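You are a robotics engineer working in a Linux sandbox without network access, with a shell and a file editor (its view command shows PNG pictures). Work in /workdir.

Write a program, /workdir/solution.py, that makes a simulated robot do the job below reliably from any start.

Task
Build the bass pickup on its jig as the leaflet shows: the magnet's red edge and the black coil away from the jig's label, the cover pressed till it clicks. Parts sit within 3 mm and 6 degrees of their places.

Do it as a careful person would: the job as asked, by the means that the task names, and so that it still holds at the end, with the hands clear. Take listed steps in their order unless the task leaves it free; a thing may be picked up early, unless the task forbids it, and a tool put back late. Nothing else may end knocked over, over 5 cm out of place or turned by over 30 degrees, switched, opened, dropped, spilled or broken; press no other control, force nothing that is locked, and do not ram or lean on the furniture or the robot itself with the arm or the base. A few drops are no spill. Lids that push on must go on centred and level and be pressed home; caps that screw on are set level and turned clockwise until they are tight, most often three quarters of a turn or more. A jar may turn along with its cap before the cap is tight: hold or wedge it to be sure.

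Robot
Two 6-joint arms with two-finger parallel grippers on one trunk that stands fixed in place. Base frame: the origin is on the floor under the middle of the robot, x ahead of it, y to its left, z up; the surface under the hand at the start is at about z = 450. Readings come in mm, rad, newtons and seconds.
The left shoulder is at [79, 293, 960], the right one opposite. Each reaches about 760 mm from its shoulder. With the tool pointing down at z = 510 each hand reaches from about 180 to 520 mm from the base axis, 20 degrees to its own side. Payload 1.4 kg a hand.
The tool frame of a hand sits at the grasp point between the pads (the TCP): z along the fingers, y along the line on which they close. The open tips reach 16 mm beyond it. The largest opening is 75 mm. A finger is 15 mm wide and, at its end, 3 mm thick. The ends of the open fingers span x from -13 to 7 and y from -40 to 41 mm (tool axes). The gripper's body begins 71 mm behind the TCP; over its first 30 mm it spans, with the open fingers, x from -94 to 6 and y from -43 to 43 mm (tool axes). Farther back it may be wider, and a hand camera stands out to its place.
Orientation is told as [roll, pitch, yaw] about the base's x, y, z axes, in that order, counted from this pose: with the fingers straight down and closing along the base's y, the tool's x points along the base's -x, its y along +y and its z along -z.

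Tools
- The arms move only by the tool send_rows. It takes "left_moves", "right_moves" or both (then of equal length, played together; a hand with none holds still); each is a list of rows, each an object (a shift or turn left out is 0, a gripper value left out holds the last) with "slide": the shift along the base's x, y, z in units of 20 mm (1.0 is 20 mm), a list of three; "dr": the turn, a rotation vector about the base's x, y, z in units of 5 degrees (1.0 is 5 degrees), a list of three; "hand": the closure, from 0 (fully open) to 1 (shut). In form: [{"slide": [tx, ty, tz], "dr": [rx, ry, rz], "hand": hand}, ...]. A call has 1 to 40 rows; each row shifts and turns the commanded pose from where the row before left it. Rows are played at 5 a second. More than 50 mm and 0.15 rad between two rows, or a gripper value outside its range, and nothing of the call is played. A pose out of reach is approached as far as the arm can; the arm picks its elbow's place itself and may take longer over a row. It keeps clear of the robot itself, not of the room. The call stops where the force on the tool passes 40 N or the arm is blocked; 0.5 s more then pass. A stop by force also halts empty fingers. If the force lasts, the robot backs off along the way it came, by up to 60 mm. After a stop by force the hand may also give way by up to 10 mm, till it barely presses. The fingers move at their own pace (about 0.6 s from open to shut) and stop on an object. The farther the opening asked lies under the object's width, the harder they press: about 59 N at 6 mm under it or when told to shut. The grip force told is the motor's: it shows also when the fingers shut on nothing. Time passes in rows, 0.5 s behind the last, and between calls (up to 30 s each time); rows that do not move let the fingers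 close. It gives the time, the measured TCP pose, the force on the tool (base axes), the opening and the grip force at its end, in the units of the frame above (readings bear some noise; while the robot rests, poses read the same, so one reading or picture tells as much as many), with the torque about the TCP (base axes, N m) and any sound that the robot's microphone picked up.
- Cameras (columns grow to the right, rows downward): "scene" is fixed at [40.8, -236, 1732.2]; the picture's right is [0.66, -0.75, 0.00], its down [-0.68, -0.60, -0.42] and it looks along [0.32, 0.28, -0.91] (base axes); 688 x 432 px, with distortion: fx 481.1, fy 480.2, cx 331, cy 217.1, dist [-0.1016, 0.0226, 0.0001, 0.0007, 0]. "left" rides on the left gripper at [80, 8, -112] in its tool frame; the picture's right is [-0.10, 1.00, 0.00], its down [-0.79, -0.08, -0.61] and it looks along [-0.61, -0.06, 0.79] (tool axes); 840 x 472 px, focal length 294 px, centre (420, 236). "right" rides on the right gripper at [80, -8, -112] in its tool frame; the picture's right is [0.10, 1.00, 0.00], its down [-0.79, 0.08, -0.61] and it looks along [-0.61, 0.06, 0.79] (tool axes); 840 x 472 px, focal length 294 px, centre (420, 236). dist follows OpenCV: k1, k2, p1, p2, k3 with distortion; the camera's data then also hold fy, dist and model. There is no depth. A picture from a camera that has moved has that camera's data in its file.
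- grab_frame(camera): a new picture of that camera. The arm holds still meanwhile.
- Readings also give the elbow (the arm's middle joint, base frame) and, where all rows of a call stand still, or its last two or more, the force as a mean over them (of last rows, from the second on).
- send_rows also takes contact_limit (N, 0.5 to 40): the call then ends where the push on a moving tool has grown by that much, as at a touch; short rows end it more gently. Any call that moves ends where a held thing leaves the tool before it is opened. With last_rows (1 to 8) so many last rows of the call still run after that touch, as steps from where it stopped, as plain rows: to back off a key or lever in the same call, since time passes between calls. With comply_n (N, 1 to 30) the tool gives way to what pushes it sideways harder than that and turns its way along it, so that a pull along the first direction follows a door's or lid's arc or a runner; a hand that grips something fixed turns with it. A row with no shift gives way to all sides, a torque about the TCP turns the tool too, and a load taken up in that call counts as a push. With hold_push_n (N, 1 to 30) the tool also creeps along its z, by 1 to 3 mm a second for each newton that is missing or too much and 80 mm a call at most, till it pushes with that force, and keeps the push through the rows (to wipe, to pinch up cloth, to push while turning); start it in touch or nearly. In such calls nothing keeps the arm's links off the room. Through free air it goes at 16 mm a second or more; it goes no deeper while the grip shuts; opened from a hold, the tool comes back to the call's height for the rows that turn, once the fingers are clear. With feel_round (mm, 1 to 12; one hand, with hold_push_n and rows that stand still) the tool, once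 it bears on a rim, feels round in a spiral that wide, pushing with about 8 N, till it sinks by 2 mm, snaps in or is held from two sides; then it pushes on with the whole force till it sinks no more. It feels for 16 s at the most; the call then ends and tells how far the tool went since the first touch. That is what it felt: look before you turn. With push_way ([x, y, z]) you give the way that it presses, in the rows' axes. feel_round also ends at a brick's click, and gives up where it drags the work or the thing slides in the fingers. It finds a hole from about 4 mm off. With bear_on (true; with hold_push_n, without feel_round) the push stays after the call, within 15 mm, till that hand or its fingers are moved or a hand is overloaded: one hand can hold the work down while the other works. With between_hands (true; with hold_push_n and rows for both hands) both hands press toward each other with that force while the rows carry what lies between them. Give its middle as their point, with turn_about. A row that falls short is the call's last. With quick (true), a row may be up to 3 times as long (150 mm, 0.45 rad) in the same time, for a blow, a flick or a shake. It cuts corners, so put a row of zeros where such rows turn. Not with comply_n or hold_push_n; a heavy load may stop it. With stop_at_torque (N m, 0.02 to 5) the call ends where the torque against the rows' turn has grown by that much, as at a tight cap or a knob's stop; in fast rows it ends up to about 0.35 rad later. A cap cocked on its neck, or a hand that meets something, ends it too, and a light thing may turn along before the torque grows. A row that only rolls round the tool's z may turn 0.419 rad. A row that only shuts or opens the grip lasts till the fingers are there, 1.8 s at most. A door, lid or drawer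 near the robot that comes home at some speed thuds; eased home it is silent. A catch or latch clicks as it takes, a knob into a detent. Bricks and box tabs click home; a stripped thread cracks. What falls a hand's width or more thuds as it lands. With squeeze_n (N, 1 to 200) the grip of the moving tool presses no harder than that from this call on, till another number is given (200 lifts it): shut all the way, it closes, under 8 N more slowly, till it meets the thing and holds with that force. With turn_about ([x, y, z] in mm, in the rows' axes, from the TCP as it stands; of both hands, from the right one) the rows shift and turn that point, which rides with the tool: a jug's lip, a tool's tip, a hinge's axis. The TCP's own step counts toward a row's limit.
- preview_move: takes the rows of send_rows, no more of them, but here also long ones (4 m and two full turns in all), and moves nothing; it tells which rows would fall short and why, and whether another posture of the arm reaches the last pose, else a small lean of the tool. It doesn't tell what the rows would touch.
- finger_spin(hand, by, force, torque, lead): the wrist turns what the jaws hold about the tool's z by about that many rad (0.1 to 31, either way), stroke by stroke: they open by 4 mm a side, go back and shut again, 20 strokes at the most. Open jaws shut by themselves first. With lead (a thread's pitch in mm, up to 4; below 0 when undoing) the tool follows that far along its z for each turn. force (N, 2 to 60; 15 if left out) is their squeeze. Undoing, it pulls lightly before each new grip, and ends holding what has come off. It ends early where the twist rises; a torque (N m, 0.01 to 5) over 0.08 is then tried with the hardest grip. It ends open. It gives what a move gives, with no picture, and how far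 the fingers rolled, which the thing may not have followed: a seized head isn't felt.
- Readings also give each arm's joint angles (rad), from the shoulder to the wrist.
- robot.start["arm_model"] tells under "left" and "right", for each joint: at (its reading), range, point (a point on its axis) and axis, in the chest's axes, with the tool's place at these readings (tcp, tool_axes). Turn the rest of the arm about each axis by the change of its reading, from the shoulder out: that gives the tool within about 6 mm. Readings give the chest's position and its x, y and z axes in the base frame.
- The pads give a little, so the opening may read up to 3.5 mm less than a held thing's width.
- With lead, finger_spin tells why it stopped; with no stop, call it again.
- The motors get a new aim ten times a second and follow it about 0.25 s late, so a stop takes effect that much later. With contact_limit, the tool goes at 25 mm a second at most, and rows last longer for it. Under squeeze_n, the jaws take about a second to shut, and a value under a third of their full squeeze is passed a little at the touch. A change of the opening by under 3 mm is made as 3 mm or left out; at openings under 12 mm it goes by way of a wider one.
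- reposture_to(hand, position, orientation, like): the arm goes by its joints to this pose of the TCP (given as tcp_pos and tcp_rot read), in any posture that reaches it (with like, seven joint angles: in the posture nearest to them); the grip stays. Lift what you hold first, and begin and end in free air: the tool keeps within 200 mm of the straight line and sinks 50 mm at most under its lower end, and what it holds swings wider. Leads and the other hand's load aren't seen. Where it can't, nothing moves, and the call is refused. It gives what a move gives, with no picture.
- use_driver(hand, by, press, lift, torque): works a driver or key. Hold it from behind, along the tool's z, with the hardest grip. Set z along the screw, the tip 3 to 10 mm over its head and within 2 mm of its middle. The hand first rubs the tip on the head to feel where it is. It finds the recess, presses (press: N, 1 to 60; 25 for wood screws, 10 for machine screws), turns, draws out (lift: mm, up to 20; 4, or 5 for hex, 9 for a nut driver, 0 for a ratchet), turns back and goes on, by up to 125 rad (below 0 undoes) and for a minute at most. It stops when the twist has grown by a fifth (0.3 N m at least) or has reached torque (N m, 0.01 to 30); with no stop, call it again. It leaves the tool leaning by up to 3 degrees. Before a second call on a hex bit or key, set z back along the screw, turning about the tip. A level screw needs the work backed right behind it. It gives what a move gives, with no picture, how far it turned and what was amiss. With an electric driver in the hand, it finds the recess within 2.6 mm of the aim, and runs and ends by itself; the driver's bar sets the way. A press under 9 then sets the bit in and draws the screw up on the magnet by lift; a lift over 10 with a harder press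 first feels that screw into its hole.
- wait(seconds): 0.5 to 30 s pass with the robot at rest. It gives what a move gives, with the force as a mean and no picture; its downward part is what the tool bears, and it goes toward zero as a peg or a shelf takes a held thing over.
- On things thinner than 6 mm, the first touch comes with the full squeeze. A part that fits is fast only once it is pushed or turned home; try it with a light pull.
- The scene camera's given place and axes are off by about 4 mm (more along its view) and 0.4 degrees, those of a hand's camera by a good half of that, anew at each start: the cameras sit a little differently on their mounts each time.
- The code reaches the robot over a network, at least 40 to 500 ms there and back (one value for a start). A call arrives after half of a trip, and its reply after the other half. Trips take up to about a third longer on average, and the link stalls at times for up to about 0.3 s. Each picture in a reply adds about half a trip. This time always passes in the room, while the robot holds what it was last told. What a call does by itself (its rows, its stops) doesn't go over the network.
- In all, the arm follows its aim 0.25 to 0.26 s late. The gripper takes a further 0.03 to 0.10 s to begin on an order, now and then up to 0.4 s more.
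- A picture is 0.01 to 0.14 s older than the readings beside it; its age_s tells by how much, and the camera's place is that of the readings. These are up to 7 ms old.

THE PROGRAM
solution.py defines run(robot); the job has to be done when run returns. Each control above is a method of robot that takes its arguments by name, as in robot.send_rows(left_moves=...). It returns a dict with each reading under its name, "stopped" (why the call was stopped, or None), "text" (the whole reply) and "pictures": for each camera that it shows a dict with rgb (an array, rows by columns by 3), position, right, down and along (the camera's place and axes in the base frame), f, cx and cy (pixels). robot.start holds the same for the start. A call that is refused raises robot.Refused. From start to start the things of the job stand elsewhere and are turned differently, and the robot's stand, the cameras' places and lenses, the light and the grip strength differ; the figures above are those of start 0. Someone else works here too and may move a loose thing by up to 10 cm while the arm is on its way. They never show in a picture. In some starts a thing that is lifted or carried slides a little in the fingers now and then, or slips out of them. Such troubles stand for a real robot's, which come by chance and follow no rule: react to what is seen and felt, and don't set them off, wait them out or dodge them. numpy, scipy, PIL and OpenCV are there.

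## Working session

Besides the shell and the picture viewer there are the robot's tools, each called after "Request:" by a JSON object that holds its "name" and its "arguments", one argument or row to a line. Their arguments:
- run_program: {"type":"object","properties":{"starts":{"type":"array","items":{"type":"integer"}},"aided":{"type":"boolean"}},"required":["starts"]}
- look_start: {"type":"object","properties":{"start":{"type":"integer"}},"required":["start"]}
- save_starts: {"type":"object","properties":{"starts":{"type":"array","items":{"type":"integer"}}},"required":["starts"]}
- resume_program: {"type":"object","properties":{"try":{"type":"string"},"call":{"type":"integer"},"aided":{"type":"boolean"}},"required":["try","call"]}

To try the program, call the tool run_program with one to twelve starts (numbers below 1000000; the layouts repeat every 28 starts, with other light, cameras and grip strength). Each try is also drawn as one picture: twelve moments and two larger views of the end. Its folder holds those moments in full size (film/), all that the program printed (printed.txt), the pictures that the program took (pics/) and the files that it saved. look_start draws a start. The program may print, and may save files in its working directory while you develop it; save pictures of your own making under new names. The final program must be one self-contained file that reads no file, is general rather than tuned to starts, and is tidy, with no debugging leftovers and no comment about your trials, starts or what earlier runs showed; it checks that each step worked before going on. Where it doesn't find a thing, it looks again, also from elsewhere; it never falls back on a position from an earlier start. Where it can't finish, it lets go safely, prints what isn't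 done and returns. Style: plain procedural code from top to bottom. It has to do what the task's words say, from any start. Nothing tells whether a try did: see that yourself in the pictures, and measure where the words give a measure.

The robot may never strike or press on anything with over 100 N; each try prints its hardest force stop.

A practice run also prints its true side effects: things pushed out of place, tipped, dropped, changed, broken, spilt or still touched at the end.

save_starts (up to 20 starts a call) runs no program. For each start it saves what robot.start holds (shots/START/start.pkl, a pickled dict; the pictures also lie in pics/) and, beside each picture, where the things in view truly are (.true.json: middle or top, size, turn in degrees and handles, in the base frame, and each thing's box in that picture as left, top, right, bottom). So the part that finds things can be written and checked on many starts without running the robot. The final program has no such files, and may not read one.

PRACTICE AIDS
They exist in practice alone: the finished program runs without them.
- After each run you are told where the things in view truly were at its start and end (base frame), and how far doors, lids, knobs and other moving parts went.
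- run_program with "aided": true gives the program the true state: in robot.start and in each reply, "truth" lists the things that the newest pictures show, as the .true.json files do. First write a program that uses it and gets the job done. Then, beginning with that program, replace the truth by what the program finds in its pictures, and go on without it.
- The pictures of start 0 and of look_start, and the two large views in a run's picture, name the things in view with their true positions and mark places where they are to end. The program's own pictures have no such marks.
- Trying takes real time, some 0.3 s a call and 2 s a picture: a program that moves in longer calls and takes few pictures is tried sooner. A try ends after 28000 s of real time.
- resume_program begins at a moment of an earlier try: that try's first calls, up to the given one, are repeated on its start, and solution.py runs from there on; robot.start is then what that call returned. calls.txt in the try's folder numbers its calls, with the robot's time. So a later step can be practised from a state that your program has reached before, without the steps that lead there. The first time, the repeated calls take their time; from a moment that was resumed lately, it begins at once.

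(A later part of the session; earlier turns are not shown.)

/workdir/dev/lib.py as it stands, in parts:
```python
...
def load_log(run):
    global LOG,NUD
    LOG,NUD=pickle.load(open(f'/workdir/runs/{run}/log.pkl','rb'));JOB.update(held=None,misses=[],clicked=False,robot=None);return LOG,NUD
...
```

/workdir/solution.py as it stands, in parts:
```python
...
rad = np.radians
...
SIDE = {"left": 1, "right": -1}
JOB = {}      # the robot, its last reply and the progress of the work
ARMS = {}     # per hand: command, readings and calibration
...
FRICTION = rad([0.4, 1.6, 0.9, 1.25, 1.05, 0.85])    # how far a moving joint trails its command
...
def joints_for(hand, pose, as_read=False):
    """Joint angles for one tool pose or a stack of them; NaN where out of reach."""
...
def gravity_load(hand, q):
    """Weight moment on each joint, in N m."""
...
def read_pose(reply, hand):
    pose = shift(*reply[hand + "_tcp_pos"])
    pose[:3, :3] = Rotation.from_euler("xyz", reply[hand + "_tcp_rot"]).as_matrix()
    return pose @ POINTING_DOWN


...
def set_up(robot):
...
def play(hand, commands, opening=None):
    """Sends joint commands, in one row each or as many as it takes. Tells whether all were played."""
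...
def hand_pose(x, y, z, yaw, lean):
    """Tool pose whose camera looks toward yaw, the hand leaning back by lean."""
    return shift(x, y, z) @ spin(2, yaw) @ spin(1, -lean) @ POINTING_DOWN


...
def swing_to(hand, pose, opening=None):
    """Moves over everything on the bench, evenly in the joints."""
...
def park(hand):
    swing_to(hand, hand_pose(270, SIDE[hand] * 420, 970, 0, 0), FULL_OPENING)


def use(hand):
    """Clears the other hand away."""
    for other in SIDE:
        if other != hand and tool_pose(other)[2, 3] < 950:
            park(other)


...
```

```bash
cd /workdir && head -c 14000 runs/014_start0/out.txt
```

```text
   143 SURVEY#27 True {'cover': 0.77, 'ring': 0.8, 'cream c': 0.64, 'black c': 0.77, 'magnet': 0.79, 'plate': 0.7, 'rest': 0.74, 'pole 1': 0.53, 'pole 2': 0.47, 'pole 3': 0.46, 'pole 4': 0.45, 'pole 5': 0.45, 'pole 6': 0.43, 'pole 7': 0.42, 'pole 8': 0.4}
   143 PLAN plate left 1.44 (261,145) yaw-107 lean14 tip [10.  0.  5.] skew 0.00 open 60
   186   look#28 dtool [ 1.  -0.7 -0.3] score 0.79 moved [-0.1 -0.1 -0.1  0.6  0.  -0. ]
   190   look#29 dtool [-0.2 -0.7  0.2] score 0.82 moved [ 0.1 -0.  -0.  -0.1 -0.2  0.1]
   197    trim 4 [17.71 14.94  0.49  0.59] -> [2.5  7.88 1.14 0.59]
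   201    trim 1 [0.07 1.53 0.91 0.28] -> [0.13 0.19 0.54 0.08]
   201   look#30 dtool [-0.7 -0.5  0. ] score 0.80 moved [-0.3 -0.  -0.3 -0.3  0.2 -0. ]
   208  pick True open 46.90 off [-0.   0.   0.4 -0.  -0.2  0. ]
   208   look#31 dtool [ 0.7  1.1 -0.4] held 0.69 [-0.1 -0.  -0.1 -0.1  0.  -0.3]
   208  to ('jig', True, '(420,-10) yaw-88 lean10')
   214   look#32 dtool [-0.2  0.3 -0.3] held 0.75 [-0.1 -0.   0.2  0.   0.4 -0.2]
   218   look#33 dtool [1.2 0.2 0.3] held 0.70 [-0.  -0.   0.  -0.1 -0.1 -0.2]
   228    trim 6 [6.09 2.17 2.69 0.43] -> [6.01 0.2  0.08 0.07]
   228   look#34 dtool [-0.9 -0.7 -0.3] held 0.70 [ 0.  -0.   0.  -0.1 -0.2 -0.1]
   235    trim 4 [6.55 0.01 1.23 0.09] -> [6.89 0.18 0.2  0.03]
   235   look#35 dtool [ 0.8  0.7 -0. ] held 0.72 [ 0.  -0.  -0.1 -0.1 -0.1 -0.2]
   240    trim 3 [6.83 0.15 1.32 0.06] -> [7.07 0.2  0.07 0.06]
   240   look#36 dtool [0.5 0.3 0. ] held 0.72 [ 0.  -0.  -0.  -0.1 -0.2 -0.2]
   259    trim 12 [6.92 0.21 0.44 0.04] -> [7.29 0.42 0.48 0.03]
   264   enter True [ 2.2  0.  -8.1  1.5  1.  -0.3] [-3.5, 4.2, 0.2]
   272  place True
   272   look#37 dtool [-1.2 -1.4  0.8] score 0.84 moved [ 0.2 -0.2  0.4 -0.1  0.4  0.1]
   272  SEATED plate True [ 0.3 -0.1  0.4 -0.1  0.4  0.1]
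   272 PLAN magnet right 6.42 (568,-202) yaw129 lean-5 tip [-4.  0.  2.] skew 15.00 open 30
   290   look#38 dtool [-0.3 -0.7 -0.1] score 0.87 moved [ 0.4 -0.9  0.  -0.   0.   0.1]
   294   look#39 dtool [-0.2  0.1 -0.6] score 0.82 moved [-0.3  0.6 -0.  -0.   0.   0. ]
   299    trim 3 [12.6   1.71  3.1   0.33] -> [8.93 0.95 4.46 0.2 ]
   320    trim 12 [5.98 1.91 3.6  0.11] -> [16.07 26.36  1.1   0.39]
   320   look#40 dtool [-0.6 -0.1 -0.1] score 0.69 moved [-0.6 -3.6 -0.   0.  -0.  -1.5]
   320  pick False open 29.80 off 
   466 SURVEY#68 True {'rest': 0.74, 'cover': 0.76, 'ring': 0.78, 'cream c': 0.64, 'black c': 0.76, 'magnet': 0.76, 'pole 1': 0.52, 'pole 2': 0.51, 'pole 3': 0.49, 'pole 4': 0.45, 'pole 5': 0.43, 'pole 6': 0.42, 'pole 7': 0.41, 'pole 8': 0.38}
   466 PLAN magnet right 6.14 (570,-200) yaw127 lean-5 tip [-4.  0.  2.] skew 15.00 open 30
   504   look#69 dtool [-0.5 -0.8 -0. ] score 0.87 moved [ 0.  -0.5 -0.  -0.   0.   0.1]
   509   look#70 dtool [ 1.1  0.9 -0.2] score 0.84 moved [ 0.6 -0.4 -0.  -0.   0.  -0.2]
   513    trim 2 [12.99  1.1   0.19  0.29] -> [7.66 0.24 1.63 0.39]
   521    trim 4 [3.8  2.63 0.56 0.23] -> [0.35 0.88 0.91 0.47]
   521   look#71 dtool [-1.2 -0.7 -0.4] score 0.80 moved [-0.2  0.4 -0.  -0.   0.   0.1]
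   528  pick True open 12.30 off [1.  0.  0.3 0.  0.2 0. ]
   528   look#72 dtool [0.2 0.5 0.6] held 0.84 [-0.1  0.  -0.3  0.  -0.2 -0.1]
   528  to ('plate', True, '(420,-23) yaw92 lean-5')
   535   look#73 dtool [-1.5  0.5  0.2] held 0.87 [-0.2  0.  -0.5  0.   0.1 -0. ]
   540   look#74 dtool [ 1.9 -1.  -0.2] held 0.80 [-0.3  0.  -0.5 -0.  -0.1 -0. ]
   555    trim 10 [2.13 1.23 1.35 0.22] -> [2.53 0.13 0.08 0.14]
   555   look#75 dtool [-1.   0.3 -0. ] held 0.76 [-0.2  0.  -0.5 -0.  -0.1 -0. ]
   559    trim 2 [2.76 0.41 0.94 0.05] -> [3.73 0.07 0.1  0.09]
   559   look#76 dtool [ 0.1  0.4 -0.1] held 0.76 [-0.2  0.  -0.4 -0.  -0.2 -0. ]
   566    trim 4 [3.85 0.35 0.28 0.06] -> [6.58 0.17 0.11 0.12]
   566   look#77 dtool [ 0.2 -0.3  0.2] held 0.74 [-0.2  0.  -0.4 -0.  -0.2 -0. ]
   571    trim 3 [6.26 0.   0.33 0.06] -> [10.22  0.1   0.19  0.12]
   574   enter True [-1.9  0.8 -2.6  0.6  1.1 -0. ] [-3.4, -2.2, 1.7]
   582  place True
   582   look#78 dtool [-0.6  0.6  0.2] score 0.81 moved [-0.1 -0.3  1.  -0.4  0.6  0.2]
   582  SEATED magnet True [-0.1 -0.4  1.  -0.4  0.6  0.2]
   582 PLAN cream coil right 1.37 (314,-23) yaw-10 lean0 tip [10.  0.  7.] skew 0.00 open 35
   590   look#79 dtool [ 1.6  0.4 -0. ] score 0.75 moved [ 0.  -0.   0.   0.   0.   0.1]
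   594   look#80 dtool [ 0.4  0.1 -0.1] score 0.77 moved [-0.2 -0.1  0.  -0.   0.  -0.1]
   601    trim 2 [0.51 1.59 0.35 0.29] -> [0.53 0.07 0.14 0.68]
   601   look#81 dtool [-1.3 -0.7  0.1] score 0.77 moved [-0.  0.  0. -0.  0.  0.]
   608  pick True open 21.90 off [1.5 0.  0.2 0.  0.3 0. ]
   608   look#82 dtool [-0.1 -0.2  0.1] held 0.68 [ 0.  -0.  -0.1  0.1 -0.   0.1]
   608  to ('plate', True, '(433,-29) yaw92 lean0')
   615   look#83 dtool [-0.2  0.1 -0.1] held 0.63 [ 0.1 -0.  -0.3  0.1  0.1  0.1]
   619   look#84 dtool [-0.1  0.1 -0.2] held 0.64 [ 0.1 -0.  -0.4  0.1  0.1  0.1]
   638    trim 12 [4.37 3.64 0.07 0.28] -> [22.34  0.08  0.2   0.02]
   638   look#85 dtool [0.2 0.  0.3] held 0.64 [ 0.1 -0.  -0.3  0.1  0.1  0.1]
   645    trim 4 [21.89  0.14  0.35  0.07] -> [23.77  0.05  0.01  0.04]
   645   look#86 dtool [ 0.4 -0.4 -0.1] held 0.64 [ 0.1 -0.  -0.3  0.1  0.1  0. ]
   662    trim 11 [23.75  0.07  0.63  0.05] -> [31.27  0.01  0.23  0.01]
   662   look#87 dtool [-0.8  0.3  0.1] held 0.64 [ 0.1 -0.  -0.3  0.1  0.1 -0. ]
   680    trim 12 [31.31  0.17  0.77  0.24] -> [52.52  1.27  0.31  0.09]
   683   enter True [ 2.4 -0.5 -2.5 -3.9 -3.5 -0.2] [-3.6, -3.7, 1.2]
   691  place True
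   691   look#88 dtool [ 0.5 -0.1 -0.1] score 0.72 moved [ 0.5 -0.3  0.8 -0.2 -0.1  0. ]
   691  SEATED cream coil True [ 0.3  0.1  0.8 -0.3 -0.1  0.1]
   691 PLAN black coil none
   836 SURVEY#116 True {'rest': 0.74, 'cover': 0.66, 'ring': 0.79, 'black c': 0.78, 'pole 1': 0.51, 'pole 2': 0.49, 'pole 3': 0.49, 'pole 4': 0.47, 'pole 5': 0.45, 'pole 6': 0.42, 'pole 7': 0.4, 'pole 8': 0.32}
   836 PLAN black coil right 3.81 (372,-178) yaw72 lean-0 tip [-10.   0.   7.] skew 0.00 open 35
   873   look#117 dtool [-0.1  0.7  0.4] score 0.74 moved [-0.1 -0.1 -0.  -0.  -0.  -0.1]
   877   look#118 dtool [-0.1  0.1 -0.3] score 0.77 moved [ 0.1  0.1 -0.  -0.  -0.   0.1]
   883    trim 2 [0.58 2.01 0.3  0.19] -> [0.57 0.75 0.54 0.31]
   883   look#119 dtool [ 0.5 -0.4 -0. ] score 0.79 moved [ 0.1  0.1 -0.  -0.  -0.   0. ]
   890  pick True open 22.00 off [-0.5  0.  -0.4  0.  -0.2  0. ]
   890   look#120 dtool [-0.2 -0.2  0.2] held 0.73 [ 0.  -0.   0.5  0.1 -0.4 -0.2]
   890  to ('plate', True, '(408,-33) yaw92 lean-1')
   895   look#121 dtool [-0.6  0.  -0.7] held 0.71 [ 0.1 -0.   0.3  0.1 -0.3 -0.2]
   899   look#122 dtool [-0.   0.4  0.1] held 0.69 [ 0.  -0.   0.1  0.  -0.1 -0.2]
   914    trim 10 [5.16 3.19 0.91 0.08] -> [5.42 0.2  0.23 0.03]
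   914   look#123 dtool [-0.2  0.1 -0.1] held 0.71 [ 0.1 -0.   0.3  0.1 -0.2 -0.2]
   917    trim 1 [5.46 0.28 0.47 0.08] -> [5.48 0.18 0.14 0.03]
   917   look#124 dtool [-0.4 -0.1 -0. ] held 0.70 [ 0.1 -0.   0.2  0.1 -0.2 -0.2]
   928    trim 7 [5.58 0.42 0.13 0.07] -> [6.13 0.17 0.08 0.03]
   928   look#125 dtool [0.2 0.2 0.1] held 0.69 [ 0.  -0.   0.2  0.1 -0.2 -0.2]
   932   enter True [-0.   0.9 -2.2  0.7  0.3  0.1] [-2.2, -1.9, 0.8]
   939  place True
   939   look#126 dtool [ 0.7 -0.3 -0.1] score 0.81 moved [ 0.3 -1.1  0.4  0.9 -0.1 -0.1]
   939  SEATED black coil True [ 0.3 -0.8  0.3  0.9 -0.1 -0.1]
   939 PLAN pole 1 right 0.93 (540,-119) yaw-90 lean-10 tip [ 0.  0. 15.] skew 0.00 open 22
   950   look#127 dtool [-0.4  0.2 -0.6] score 0.43 moved [-0.4  0.1 -0.  -0.  -0.  -0. ]
   953   look#128 dtool [-0.7  0.3 -0.3] score 0.35 moved [ 0.  -0.1 -0.  -0.  -0.  -0. ]
   956    trim 1 [14.9   1.77  0.67  0.15] -> [7.73 0.3  0.57 0.12]
   958   look#129 dtool [0.3 0.  0.1] score 0.44 moved [-0.2 -0.3 -0.  -0.  -0.  -0. ]
   965  pick True open 8.00 off [-0.9  0.  -0.5  0.   0.3  0. ]
   965   look#130 dtool [ 1.6 -1.   0.6] held 0.00 [-0.  0. -0.  0. -0.  0.]
   965  to ('black coil', True, '(412,-53) yaw-58 lean-10')
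   970   look#131 dtool [-1.3  0.1 -0.1] held 0.00 [-0.  0. -0.  0. -0. -0.]
   973   look#132 dtool [ 1.8  0.  -0. ] held 0.00 [-0. -0.  0. -0. -0. -0.]
   981    trim 5 [6.94 2.69 0.34 0.07] -> [12.6   0.11  0.24  0.13]
   981   look#133 dtool [ 0.3 -0.3  0. ] held 0.00 [-0. -0.  0. -0. -0.  0.]
   984   enter True [-0.6 -3.4 -6.6 -2.5 -0.3  0.2] [-5.3, -3.0, 1.5]
   992  place True
   992   look#134 dtool [ 0.1 -0.   0.4] score 0.79 moved [ 0.1 -0.6  0.8  0.9  0.1 -0. ]
   992  SEATED pole 1 True [ 0.3 -0.2  0.9  0.9  0.1 -0. ]
   992 PLAN pole 2 right 0.51 (282,-107) yaw105 lean-5 tip [ 0.  0. 14.] skew 0.00 open 22
  1002   look#135 dtool [ 0.1  0.5 -0.1] score 0.53 moved [ 0.4  0.   0.   0.   0.  -0. ]
  1006   look#136 dtool [-0.1 -0.3  0. ] score 0.53 moved [ 0.  -0.1 -0.   0.   0.  -0. ]
  1008    trim 1 [10.08  5.89  1.38  0.54] -> [1.88 5.45 1.49 0.71]
  1017    trim 4 [1.81 2.19 0.88 0.53] -> [0.55 1.11 0.07 0.05]
  1017   look#137 dtool [-0.4  0.9 -0.4] score 0.53 moved [ 0.1 -0.1 -0.  -0.   0.   0. ]
  1024  pick True open 7.80 off [ 0.4  0.  -0.1  0.   1.   0. ]
  1024   look#138 dtool [-0.3 -0.4  0.4] held 0.00 [ 0.  0. -0. -0. -0.  0.]
  1024  to ('black coil', True, '(411,-34) yaw-58 lean-4')
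  1033   look#139 dtool [ 0.6 -0.  -0.5] held 0.00 [ 0. -0. -0.  0. -0. -0.]
  1037   look#140 dtool [ 0.5 -0.   0.3] held 0.00 [-0.  0. -0.  0. -0. -0.]
  1043    trim 4 [4.83 3.5  1.07 0.03] -> [5.51 0.15 0.06 0.13]
  1043   look#141 dtool [-0.5  0.3 -0.1] held 0.00 [-0.  0. -0.  0.  0. -0.]
  1062    trim 12 [5.7  0.31 0.59 0.02] -> [14.13  0.01  0.62  0.09]
  1062   look#142 dtool [-0.5  0.1  0.2] held 0.00 [-0.  0.  0.  0. -0. -0.]
  1080    trim 12 [14.02  0.17  1.14  0.15] -> [23.43  0.42  0.22  0.19]
  1080   look#143 dtool [ 1.3 -0.2 -0.2] held 0.00 [-0. -0. -0. -0. -0.  0.]
  1096    trim 10 [23.35  0.48  1.1   0.03] -> [24.83  0.17  0.23  0.06]
  1099   enter True [-0.5 -3.1 -5.5 -4.2  0.1  0.2] [-4.6, -2.6, 0.0]
  1106  place True
  1106   look#144 dtool [-0.5 -0.3  0.2] score 0.75 moved [ 0.  -0.3  0.   0.5  0.1 -0. ]
  1106  SEATED pole 2 True [-0.1 -0.5  0.   0.5  0.   0. ]
  1106 PLAN pole 3 right 1.02 (364,25) yaw-0 lean5 tip [ 0.  0. 14.] skew 0.00 open 22
  1114   look#145 dtool [-0.2  0.1 -0.7] score 0.61 moved [ 0.2 -0.2 -0.  -0.   0.   0. ]
  1119   look#146 dtool [ 0.2 -0.1  0. ] score 0.73 moved [ 0.1  0.1 -0.  -0.   0.   0. ]
  1123    trim 2 [13.2   3.5   0.97  0.43] -> [8.88 3.49 2.78 0.56]
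  1126   look#147 dtool [-0.3 -0.  -0.1] score 0.62 moved [-0.1 -0.1 -0.   0.   0.   0. ]
  1133  pick True open 8.00 off [ 0.5  0.  -0.4  0.   0.   0. ]
  1133   look#148 dtool [0.7 0.5 0.1] held 0.00 [ 0.  0.  0.  0. -0.  0.]
  1133  to ('black coil', True, '(409,-13) yaw-58 lean5')
  1138   look#149 dtool [ 0.8 -0.2 -0.2] held 0.00 [ 0.  0. -0. -0. -0. -0.]
  1142   look#150 dtool [-0.5 -0.  -0.2] held 0.00 [-0. -0. -0.  0. -0.  0.]
  1160    trim 12 [12.16  3.95  0.87  0.18] -> [22.21  0.56  0.09  0.08]
  1160   look#151 dtool [-0.2  0.4  0. ] held 0.00 [ 0. -0.  0. -0. -0. -0.]
  1179    trim 12 [22.2   0.98  0.24  0.08] -> [37.69  1.21  0.62  0.02]
  1179   look#152 dtool [ 0.2 -0.1 -0.1] held 0.00 [ 0. -0.  0.  0. -0. -0.]
  1198    trim 12 [37.75  1.2   0.88  0.06] -> [40.89  0.15  0.16  0.09]
  1198   look#153 dtool [-0.6  0.8  0.3] held 0.00 [ 0. -0. -0. -0. -0. -0.]
  1216    trim 12 [40.73  1.09  0.66  0.25] -> [57.75  1.06  0.58  0.24]
  1223   enter False [ 0.3 -2.  -1.2 -8.   0.   0. ] [-5.1, -2.9, 4.7]
  1226   look#154 dtool [ 0.5 -0.9 -0.2] held 0.00 [-0. -0. -0.  0. -0.  0.]
  1229   look#155 dtool [ 0.3 -0.1 -0. ] held 0.00 [-0. -0. -0.  0.  0.  0.]
  1248    trim 12 [6.67 2.3  1.29 0.07] -> [10.32  0.32  0.07  0.1 ]
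  1248   look#156 dtool [ 0.5  0.1 -0.1] held 0.00 [-0.  0. -0. -0.  0.  0.]
  1256    trim 5 [10.33  0.08  0.54  0.16] -> [16.65  0.    0.1   0.12]
  1256   look#157 dtool [-1.4  0.7  0.1] held 0.00 [-0.  0.  0.  0. -0.  0.]
  1272    trim 10 [16.93  0.46  1.55  0.05] -> [29.83  0.03  0.1   0.11]
  1272   look#158 dtool [ 1.  -0.   0.1] held 0.00 [ 0. -0. -0. -0. -0. -0.]
  1290    trim 12 [29.51  0.24  1.09  0.07] -> [59.15  6.91  0.66  0.11]
  1298   enter False [ 0.2  2.8 -0.6 -6.4 -0.4 -0.1] [-6.5, -4.0, 3.9]
  1301   look#159 dtool [-0.1 -0.7 -0. ] held 0.00 [ 0.  0.  0.  0. -0.  0.]
  1304   look#160 dtool [0.5 0.1 0. ] held 0.00 [ 0. -0. -0.  0. -0. -0.]
  1320    trim 10 [3.39 3.71 0.35 0.11] -> [13.5   0.01  0.18  0.17]
  1320   look#161 dtool [-1.   0.3 -0.2] held 0.00 [-0. -0. -0. -0. -0. -0.]
  1338    trim 12 [13.89  0.11  1.15  0.09] -> [26.15  0.41  1.08  0.16]
  1338   look#162 dtool [0.8 0.2 0.1] held 0.00 [-0. -0. -0.  0. -0. -0.]
  1357    trim 12 [25.85  0.17  0.34  0.07] -> [42.45  2.71  0.17  0.  ]
  1357   look#163 dtool [-0.9  0.1 -0.2] held 0.00 [-0. -0. -0. -0. -0. -0.]
  1375    trim 12 [42.92  2.51  1.08  0.15] -> [65.43  6.43  1.19  0.17]
  1383   enter False [ 0.2  2.2  0.  -8.1  0.  -0. ] [-7.3, -4.2, 4.3]
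  1386   look#164 dtool [ 0.2 -0.9  0.1] held 0.00 [ 0. -0. -0.  0. -0. -0.]
  1389   look#165 dtool [0.2 0.2 0.1] held 0.00 [ 0. -0.  0. -0. -0. -0.]
  1407    trim 12 [5.28 4.44 1.8  0.15] -> [19.98  2.72  0.39  0.1 ]
  1407   look#166 dtool [ 1.4  0.2 -0.2] held 0.00 [ 0. -0. -0.  0. -0. -0.]
  1426    trim 12 [19.87  3.25  0.95  0.18] -> [41.28  3.51  0.81  0.19]
  1426   look#167 dtool [-0.2 -0.   0.2] held 0.00 [ 0.  0. -0. -0. -0. -0.]
  1444    trim 12 [41.15  3.68  1.08  0.15] -> [61.15 11.9   0.76  0.2 ]
  1444   look#168 dtool [ 0.2  0.2 -0.1] held 0.00 [ 0. -0. -0.  0. -0.  0.]
  1463    trim 12 [61.1  12.07  0.52  0.15] -> [69.46 32.8   1.32  0.16]
  1470   enter False [-1.3 30.9 -0.2 -8.3  0.   0.1] [-2.1, -1.2, 4.7]
  1474   look#169 dtool [-1.4 -0.  -0. ] held 0.00 [ 0. -0. -0. -0. -0. -0.]
  1477   look#170 dtool [-0.2  0.1 -0. ] held 0.00 [ 0.  0.  0.  0. -0.  0.]
  1496    trim 12 [3.19 3.8
```

```bash
cd /workdir && cat > tmp/n1.py <<'E'
import sys;sys.path.insert(0,'dev')
from lib import *
L,N=load_log('014_start0')
for k,(h,c,p,d) in enumerate(N[:150]):
    if k<32 or 90<k<125: print(k,h[0],np.degrees(c).round(2),'->',np.degrees(d).round(2))
for k in list(range(28,38))+list(range(82,88))+list(range(120,126)):
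    e=L[k];a=e['state'][1][e['hand']]
    print(k,e['hand'][0],'q',np.degrees(a['q']).round(2),'lead',np.degrees(a['command']-a['q']).round(2),'bias',np.degrees(e['after'][1][e['hand']]['bias']).round(2))
E
python tmp/n1.py; ls -la runs/*/ | grep -v film | grep -E "pkl|runs"
```

```text
0 l [ 0.    0.69  0.   -0.69  0.   -0.  ] -> [-0.13  1.03 -0.15 -0.52  0.04 -0.08]
1 l [ 0.    0.69  0.   -0.69  0.   -0.  ] -> [ 0.25  0.68  0.15 -0.48 -0.02  0.03]
2 l [ 0.    0.69  0.   -0.69 -0.   -0.  ] -> [-0.44  0.3  -0.06 -0.12  0.09 -0.11]
3 l [ 0.    0.69  0.   -0.69  0.   -0.  ] -> [ 0.16  0.88  0.09 -0.49 -0.07  0.03]
4 l [ 0.    0.    0.   -0.33  0.28 -0.  ] -> [ 0.3   0.02  0.02 -0.28  0.02  0.08]
5 l [ 0.    0.    0.   -0.47 -0.69  0.4 ] -> [ 0.09  0.13 -0.18 -0.11 -0.3   0.5 ]
6 l [ 0.    0.    0.   -0.19 -0.69 -0.  ] -> [-0.09  0.01 -0.04  0.04 -0.43 -0.02]
7 l [ 0.    0.    0.   -0.2  -0.07 -0.  ] -> [ 0.1   0.04 -0.12 -0.26 -0.07 -0.02]
8 l [ 0.    0.    0.    0.16 -0.27  0.  ] -> [ 0.06 -0.15  0.35  0.15 -0.25  0.03]
9 l [ 0.    0.    0.   -0.29 -0.19  0.  ] -> [-0.01  0.07 -0.17 -0.29 -0.2  -0.06]
10 l [0.   0.   0.   0.15 0.   0.  ] -> [ 0.03 -0.01  0.01  0.1  -0.08  0.04]
11 l [ 0.    0.    0.    0.    0.37 -0.  ] -> [ 0.01  0.03 -0.16  0.13  0.18  0.02]
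12 l [ 0.    0.    0.    0.    0.16 -0.  ] -> [-0.11 -0.05  0.13 -0.09  0.29 -0.09]
13 l [ 0.    0.    0.   -0.    0.15 -0.  ] -> [-0.12 -0.04  0.07 -0.03  0.12  0.  ]
14 l [ 0.    0.    0.   -0.06  0.35 -0.17] -> [ 0.09  0.1  -0.2   0.1   0.19 -0.08]
15 l [ 0.   0.   0.   0.  -0.4  0. ] -> [ 0.12  0.01  0.01  0.02 -0.32 -0.02]
16 l [ 0.    0.    0.    0.   -0.38  0.  ] -> [-0.13 -0.08  0.16 -0.16 -0.25  0.04]
17 l [0.   0.   0.   0.   0.19 0.  ] -> [-0.04 -0.   -0.06  0.02  0.26 -0.05]
18 l [ 0.    0.    0.    0.04 -0.13  0.  ] -> [ 0.11 -0.02  0.06  0.26 -0.26  0.05]
19 l [ 0.    0.    0.   -0.25 -0.17  0.  ] -> [-0.05  0.06 -0.08 -0.41 -0.25 -0.02]
20 l [0.   0.   0.   0.22 0.22 0.  ] -> [ 0.05 -0.   -0.02  0.33  0.4  -0.03]
21 l [ 0.    0.    0.   -0.08 -0.32  0.  ] -> [ 0.1   0.03 -0.08 -0.04 -0.37  0.06]
22 l [ 0.    0.    0.    0.04 -0.22  0.  ] -> [-0.04 -0.08  0.15  0.12 -0.01 -0.07]
23 l [ 0.    0.    0.   -0.22 -0.12  0.18] -> [-0.04  0.    0.05 -0.11 -0.21  0.19]
24 l [ 0.    0.    0.   -0.15  0.2  -0.  ] -> [-0.07  0.07 -0.17 -0.06  0.    0.  ]
25 l [ 0.    0.    0.    0.05  0.38 -0.  ] -> [ 0.18 -0.01 -0.04  0.36  0.36  0.02]
26 l [ 0.    0.    0.   -0.25 -0.46  0.  ] -> [-0.01 -0.   -0.01 -0.16 -0.52  0.05]
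27 l [ 0.    0.    0.   -0.08  0.08 -0.  ] -> [-0.05 -0.02  0.05 -0.25  0.08 -0.08]
28 l [0.   0.   0.   0.11 0.12 0.  ] -> [ 0.01  0.02 -0.05  0.45  0.19 -0.03]
29 l [ 0.    0.    0.   -0.28 -0.11  0.  ] -> [ 0.   -0.02 -0.01 -0.19 -0.26  0.08]
30 r [ 0.    0.69  0.   -0.    0.   -0.  ] -> [ 0.05  0.54 -0.87  0.59  0.03  0.08]
31 r [ 0.    0.69  0.   -0.    0.   -0.  ] -> [ 0.14 -0.06  0.18 -0.15  0.06 -0.03]
91 r [ 0.    0.    0.    0.08 -0.17 -0.  ] -> [-0.12 -0.08  0.12 -0.1  -0.35 -0.05]
92 r [ 0.    0.    0.    0.1  -0.12 -0.  ] -> [ 0.03  0.15 -0.69  0.34 -0.04  0.01]
93 r [ 0.    0.    0.    0.35 -0.   -0.  ] -> [-0.04 -0.   -0.18  0.06  0.04  0.1 ]
94 r [ 0.    0.    0.    0.45 -0.14 -0.23] -> [-0.03  0.08 -0.25  0.53 -0.23 -0.22]
95 r [ 0.    0.    0.    0.13  0.   -0.  ] -> [-0.05  0.08 -0.65  0.56  0.01 -0.04]
96 r [ 0.    0.    0.    0.14 -0.13 -0.  ] -> [ 0.18 -0.14  0.07  0.16 -0.08  0.02]
97 r [ 0.    0.    0.   -0.09  0.42  0.  ] -> [-0.06 -0.08  0.13 -0.23  0.17  0.05]
98 r [ 0.    0.    0.    0.05  0.11 -0.  ] -> [ 0.02  0.12 -0.28  0.28  0.22  0.  ]
99 r [0.   0.   0.   0.   0.23 0.23] -> [-0.15  0.09 -0.15  0.04  0.15 -0.01]
100 r [ 0.    0.    0.    0.13 -0.29  0.  ] -> [-0.   -0.11 -0.02  0.02 -0.23  0.04]
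101 r [ 0.    0.    0.    0.14 -0.07  0.  ] -> [-0.04  0.11 -0.6   0.37 -0.04 -0.04]
102 r [ 0.    0.    0.    0.28 -0.13  0.  ] -> [ 0.   -0.01 -0.99  0.33 -0.13 -0.  ]
103 r [0.   0.   0.   0.69 0.   0.  ] -> [-0.01  0.1  -0.8   0.48 -0.1  -0.01]
104 r [0.   0.   0.   0.69 0.06 0.  ] -> [ 0.12 -0.14 -0.03  0.47  0.07  0.  ]
105 r [0.   0.   0.   0.58 0.31 0.  ] -> [-0.08  0.04 -0.11  0.3   0.19 -0.01]
106 r [ 0.    0.    0.    0.38 -0.09  0.  ] -> [ 0.16  0.24 -0.76  0.48 -0.07  0.07]
107 r [0.   0.   0.   0.52 0.37 0.17] -> [ 0.15 -0.21  0.01  0.52  0.33  0.04]
108 r [0.   0.   0.   0.   0.44 0.28] -> [-0.1   0.12 -0.26  0.18  0.57  0.33]
109 r [ 0.    0.    0.    0.06 -0.39 -0.  ] -> [-0.06  0.14 -1.12  0.57 -0.35 -0.  ]
110 r [ 0.    0.    0.    0.45 -0.2  -0.21] -> [-0.02 -0.11 -0.44  0.58 -0.15 -0.15]
111 r [ 0.   -0.    0.    0.45 -0.   -0.  ] -> [ 0.01 -0.04  0.05  0.    0.06  0.13]
112 r [ 0.   -0.    0.    0.38 -0.   -0.  ] -> [0.04 0.01 0.02 0.19 0.11 0.03]
113 r [ 0.    0.    0.    0.69  0.27 -0.  ] -> [-0.07  0.05 -0.04  0.3   0.26 -0.  ]
114 r [ 0.    0.    0.    0.44 -0.15 -0.  ] -> [-0.03 -0.04  0.05  0.37 -0.33 -0.04]
115 r [ 0.    0.    0.    0.    0.09 -0.  ] -> [-0.07 -0.03  0.03 -0.02  0.2   0.06]
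116 r [ 0.    0.    0.    0.   -0.28 -0.26] -> [-0.01 -0.05  0.07 -0.1  -0.27 -0.33]
117 r [ 0.    0.    0.    0.07 -0.    0.  ] -> [ 0.04  0.15 -0.2   0.35  0.07  0.05]
118 r [ 0.   0.   0.  -0.1  0.   0. ] -> [-0.04 -0.14  0.14 -0.3  -0.06  0.03]
119 r [ 0.    0.    0.    0.07 -0.   -0.  ] -> [-0.03  0.05 -0.1   0.1  -0.04 -0.03]
120 r [ 0.    0.    0.    0.07 -0.08 -0.  ] -> [ 0.02 -0.    0.01 -0.   -0.17  0.07]
121 r [ 0.    0.    0.    0.06  0.13 -0.  ] -> [ 0.18  0.06 -0.11  0.3   0.32 -0.02]
122 r [ 0.    0.    0.   -0.15  0.25  0.  ] -> [-0.09 -0.04  0.07 -0.25 -0.02  0.02]
123 r [0.   0.   0.   0.06 0.14 0.  ] -> [-0.07 -0.02  0.02  0.01  0.   -0.02]
124 r [0.   0.   0.   0.09 0.   0.  ] -> [-0.    0.07 -0.15  0.08  0.   -0.01]
28 l q [-41.53   4.23 139.12  25.24  77.9   65.71] lead [ 0.26 -0.61 -0.03 -0.48  0.32  0.57] bias [ 0.13 -0.11  0.1   0.13  0.06 -0.07]
29 l q [-41.5   10.48 141.52  16.99  77.59  66.54] lead [ 0.2  -0.28 -0.04 -0.69  0.28 -0.06] bias [ 0.06 -0.12  0.15  0.17  0.01 -0.09]
30 l q [-41.34  14.51 142.56  11.42  77.68  66.21] lead [-0.16 -0.27 -0.12  0.28  0.35  0.22] bias [-0.08 -0.22  0.24  0.15 -0.07  0.03]
31 l q [-41.54   3.75 137.33  27.58  77.73  66.28] lead [ 0.32 -0.19 -0.05 -0.18  0.29  0.38] bias [ 0.14 -0.17  0.11  0.13 -0.02 -0.06]
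32 l q [-43.84  51.98  64.48  52.96  81.93  44.08] lead [-0.34  0.39 -1.33  0.43  0.81  0.08] bias [ 0.02 -0.02 -0.05  0.01 -0.05  0.12]
33 l q [-44.02  53.39  67.24  47.8   81.98  43.58] lead [-0.1  -0.04 -0.04 -0.37  0.52  0.38] bias [ 0.12  0.03 -0.02  0.09 -0.02  0.14]
34 l q [-43.84  53.49  67.09  47.43  80.66  44.05] lead [ 0.11 -0.24 -0.11 -0.1   0.45  0.26] bias [-0.03 -0.05  0.02  0.08  0.06  0.1 ]
35 l q [-43.97  53.53  66.93  47.53  81.45  43.91] lead [ 0.05 -0.35  0.1  -0.1   0.18  0.38] bias [ 0.11 -0.03  0.02  0.07  0.01  0.14]
36 l q [-44.02  53.44  67.04  47.41  81.14  43.88] lead [ 0.18 -0.25 -0.04 -0.02  0.11  0.35] bias [ 0.16 -0.01  0.    0.11  0.05  0.15]
37 l q [-44.15  53.77  63.47  53.07  82.16  43.59] lead [-0.16 -1.    0.03 -0.45  0.39  0.21] bias [-0.03  0.01  0.07  0.04 -0.1   0.14]
82 r q [39.94 37.25 92.84 52.2  90.39 54.73] lead [ 0.11 -0.92  0.66 -0.65  0.41  0.29] bias [-0.   -0.06  0.15 -0.02 -0.04  0.11]
83 r q [ 38.01  55.59  59.34  66.35  89.71 -48.41] lead [ 0.17 -0.24 -0.09  0.07  0.42 -0.07] bias [ 0.01  0.01 -0.04  0.02 -0.02  0.08]
84 r q [ 38.03  57.01  60.8   62.56  89.75 -48.58] lead [ 0.14 -0.8   0.87 -0.03  0.29 -0.04] bias [ 0.02 -0.03 -0.01  0.02 -0.04  0.  ]
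85 r q [ 38.08  57.1   56.68  66.93  89.92 -48.82] lead [ 0.1  -0.19 -0.18  0.11  0.46  0.28] bias [ 0.01  0.02 -0.02  0.03 -0.03  0.08]
86 r q [ 38.16  57.24  56.03  67.52  90.01 -48.85] lead [ 0.13 -0.4   0.16 -0.11  0.37  0.29] bias [-0.04  0.    0.01 -0.02  0.02  0.11]
87 r q [ 38.08  57.33  54.15  69.16  89.71 -48.98] lead [ 0.12 -0.37  0.18 -0.28  0.15  0.3 ] bias [ 0.03  0.01 -0.   -0.06 -0.09  0.02]
120 r q [ 24.31  29.75 106.01  46.    90.18 -41.82] lead [ 0.22 -0.34 -0.37  0.45  0.45  0.37] bias [ 0.03  0.02  0.06 -0.03 -0.01 -0.03]
121 r q [ 39.78  50.95  68.26  62.5   90.11 -46.31] lead [ 0.19 -0.5   0.21  0.12  0.58  0.05] bias [ 0.03 -0.07 -0.05  0.04 -0.11 -0.15]
122 r q [ 39.77  52.07  70.13  58.55  90.13 -46.36] lead [ 0.17 -0.47  0.47  0.22  0.65  0.28] bias [ 0.05 -0.04 -0.08  0.13 -0.14 -0.08]
123 r q [ 39.67  52.07  70.05  59.29  90.08 -46.56] lead [ 0.23 -0.21 -0.17  0.25  0.39  0.28] bias [ 0.09 -0.04 -0.09  0.13 -0.09 -0.1 ]
124 r q [ 39.6   52.05  70.07  59.31  90.08 -46.58] lead [ 0.21 -0.23 -0.12 -0.01  0.37  0.32] bias [ 0.14 -0.03 -0.12  0.1  -0.05 -0.1 ]
125 r q [ 39.59  52.14  69.79  59.62  90.12 -46.56] lead [ 0.1  -0.28 -0.03 -0.05  0.35  0.28] bias [ 0.11 -0.05 -0.05  0.08 -0.13 -0.1 ]
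runs/003_start3/:
runs/004_start3/:
-rw-r--r--  1 agent agent 19968897 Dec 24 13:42 log.pkl
runs/005_start2/:
-rw-r--r--  1 agent agent 49303496 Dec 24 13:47 log.pkl
runs/006_start2/:
-rw-r--r--  1 agent agent 81385666 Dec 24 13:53 log.pkl
runs/007_start6/:
-rw-r--r--  1 agent agent  324959 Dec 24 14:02 log.pkl
runs/008_start18/:
-rw-r--r--  1 agent agent 28750893 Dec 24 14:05 log.pkl
runs/008_start6/:
-rw-r--r--  1 agent agent 28750998 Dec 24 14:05 log.pkl
runs/009_start18/:
-rw-r--r--  1 agent agent    8237 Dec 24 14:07 log.pkl
runs/009_start6/:
-rw-r--r--  1 agent agent    8237 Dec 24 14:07 log.pkl
runs/009_start9/:
-rw-r--r--  1 agent agent    8237 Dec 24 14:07 log.pkl
runs/010_start0/:
-rw-r--r--  1 agent agent 15600200 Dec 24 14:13 survey.pkl
runs/011_start1/:
-rw-r--r--  1 agent agent 15554267 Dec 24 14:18 survey.pkl
runs/011_start12/:
-rw-r--r--  1 agent agent 15972358 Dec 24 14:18 survey.pkl
runs/011_start16/:
-rw-r--r--  1 agent agent 17030137 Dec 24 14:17 survey.pkl
runs/011_start21/:
-rw-r--r--  1 agent agent 16063693 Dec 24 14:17 survey.pkl
runs/012_start0/:
runs/013_start0/:
-rw-r--r--  1 agent agent    5986 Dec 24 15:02 out.pkl
runs/014_start0/:
-rw-r--r--  1 agent agent 99056096 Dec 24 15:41 log.pkl
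runs/014_start21/:
-rw-r--r--  1 agent agent 27241571 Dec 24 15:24 log.pkl
```

```bash
cd /workdir && cat > tmp/exp15.py <<'E'

import pickle
def raw(hand): return joints_for(hand, read_pose(JOB["reply"], hand), True)
def run(robot):
    set_up(robot)
    D=[]
    def rec(tag,hand,**k): D.append(dict(tag=tag,hand=hand,cmd=ARMS[hand]["command"].copy(),q=raw(hand),ja=np.array(JOB["reply"][hand+"_joint angles"]),load=gravity_load(hand,raw(hand)),f=JOB["reply"][hand+"_wrist_force"],**k))
    for hand in SIDE: park(hand)
    for hand,s in SIDE.items():
        use(hand)
        for ip,(x,y,z,yaw,lean) in enumerate([(430,10,880,-88,5),(290,180,880,-40,0),(570,220,880,0,15),(360,260,890,30,-20)]):
            swing_to(hand,hand_pose(x,s*y,z,rad(s*yaw),rad(lean)))
            base=ARMS[hand]["command"].copy()
            for pat,n in ((np.array([1,-1,1,-1,1,1]),8),(np.array([1,1,-1,-1,-1,1]),3)):
                for sg in (1,-1):
                    play(hand,list(np.linspace(ARMS[hand]["command"],base+sg*pat*rad([3,3.5,3.5,4,4,4]),n+1)[1:])+[base+sg*pat*rad([3,3.5,3.5,4,4,4])]*2)
                    rec('edge',hand,ip=ip,sg=sg*pat,n=n)
                    if n==8:
                        play(hand,[ARMS[hand]["command"]]*10);rec('later',hand,ip=ip,sg=sg*pat,n=n)
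            if ip==0:
                E=[d for d in D if d['hand']==hand and d['tag']=='edge'][:2]
                centre=np.mean([d['cmd']-d['q'] for d in E],0)
                play(hand,[base]*4)
                hold=raw(hand)+centre+rad([.2,0,0,0,.3,.3]);play(hand,[hold]*3);rec('hold',hand)
                for j in (1,3,4,5):
                    for size in (1.1,1.3,1.5,1.7,1.9,2.2):
                        for sg in (1,-1):
                            q0=raw(hand);hold=ARMS[hand]["command"].copy()
                            p=hold.copy();p[j]=q0[j]+centre[j]+sg*size*FRICTION[j]
                            hold[j]=q0[j]+centre[j]+rad([.2,0,0,0,.3,.3])[j]
                            play(hand,[p,hold,hold]);rec('pulse',hand,j=j,size=size*sg,q0=q0)
    pickle.dump(D,open('out.pkl','wb'))
E
cat src/[a-g]*.py tmp/exp15.py > solution.py; python -m py_compile solution.py
```

```text
(no output)
```

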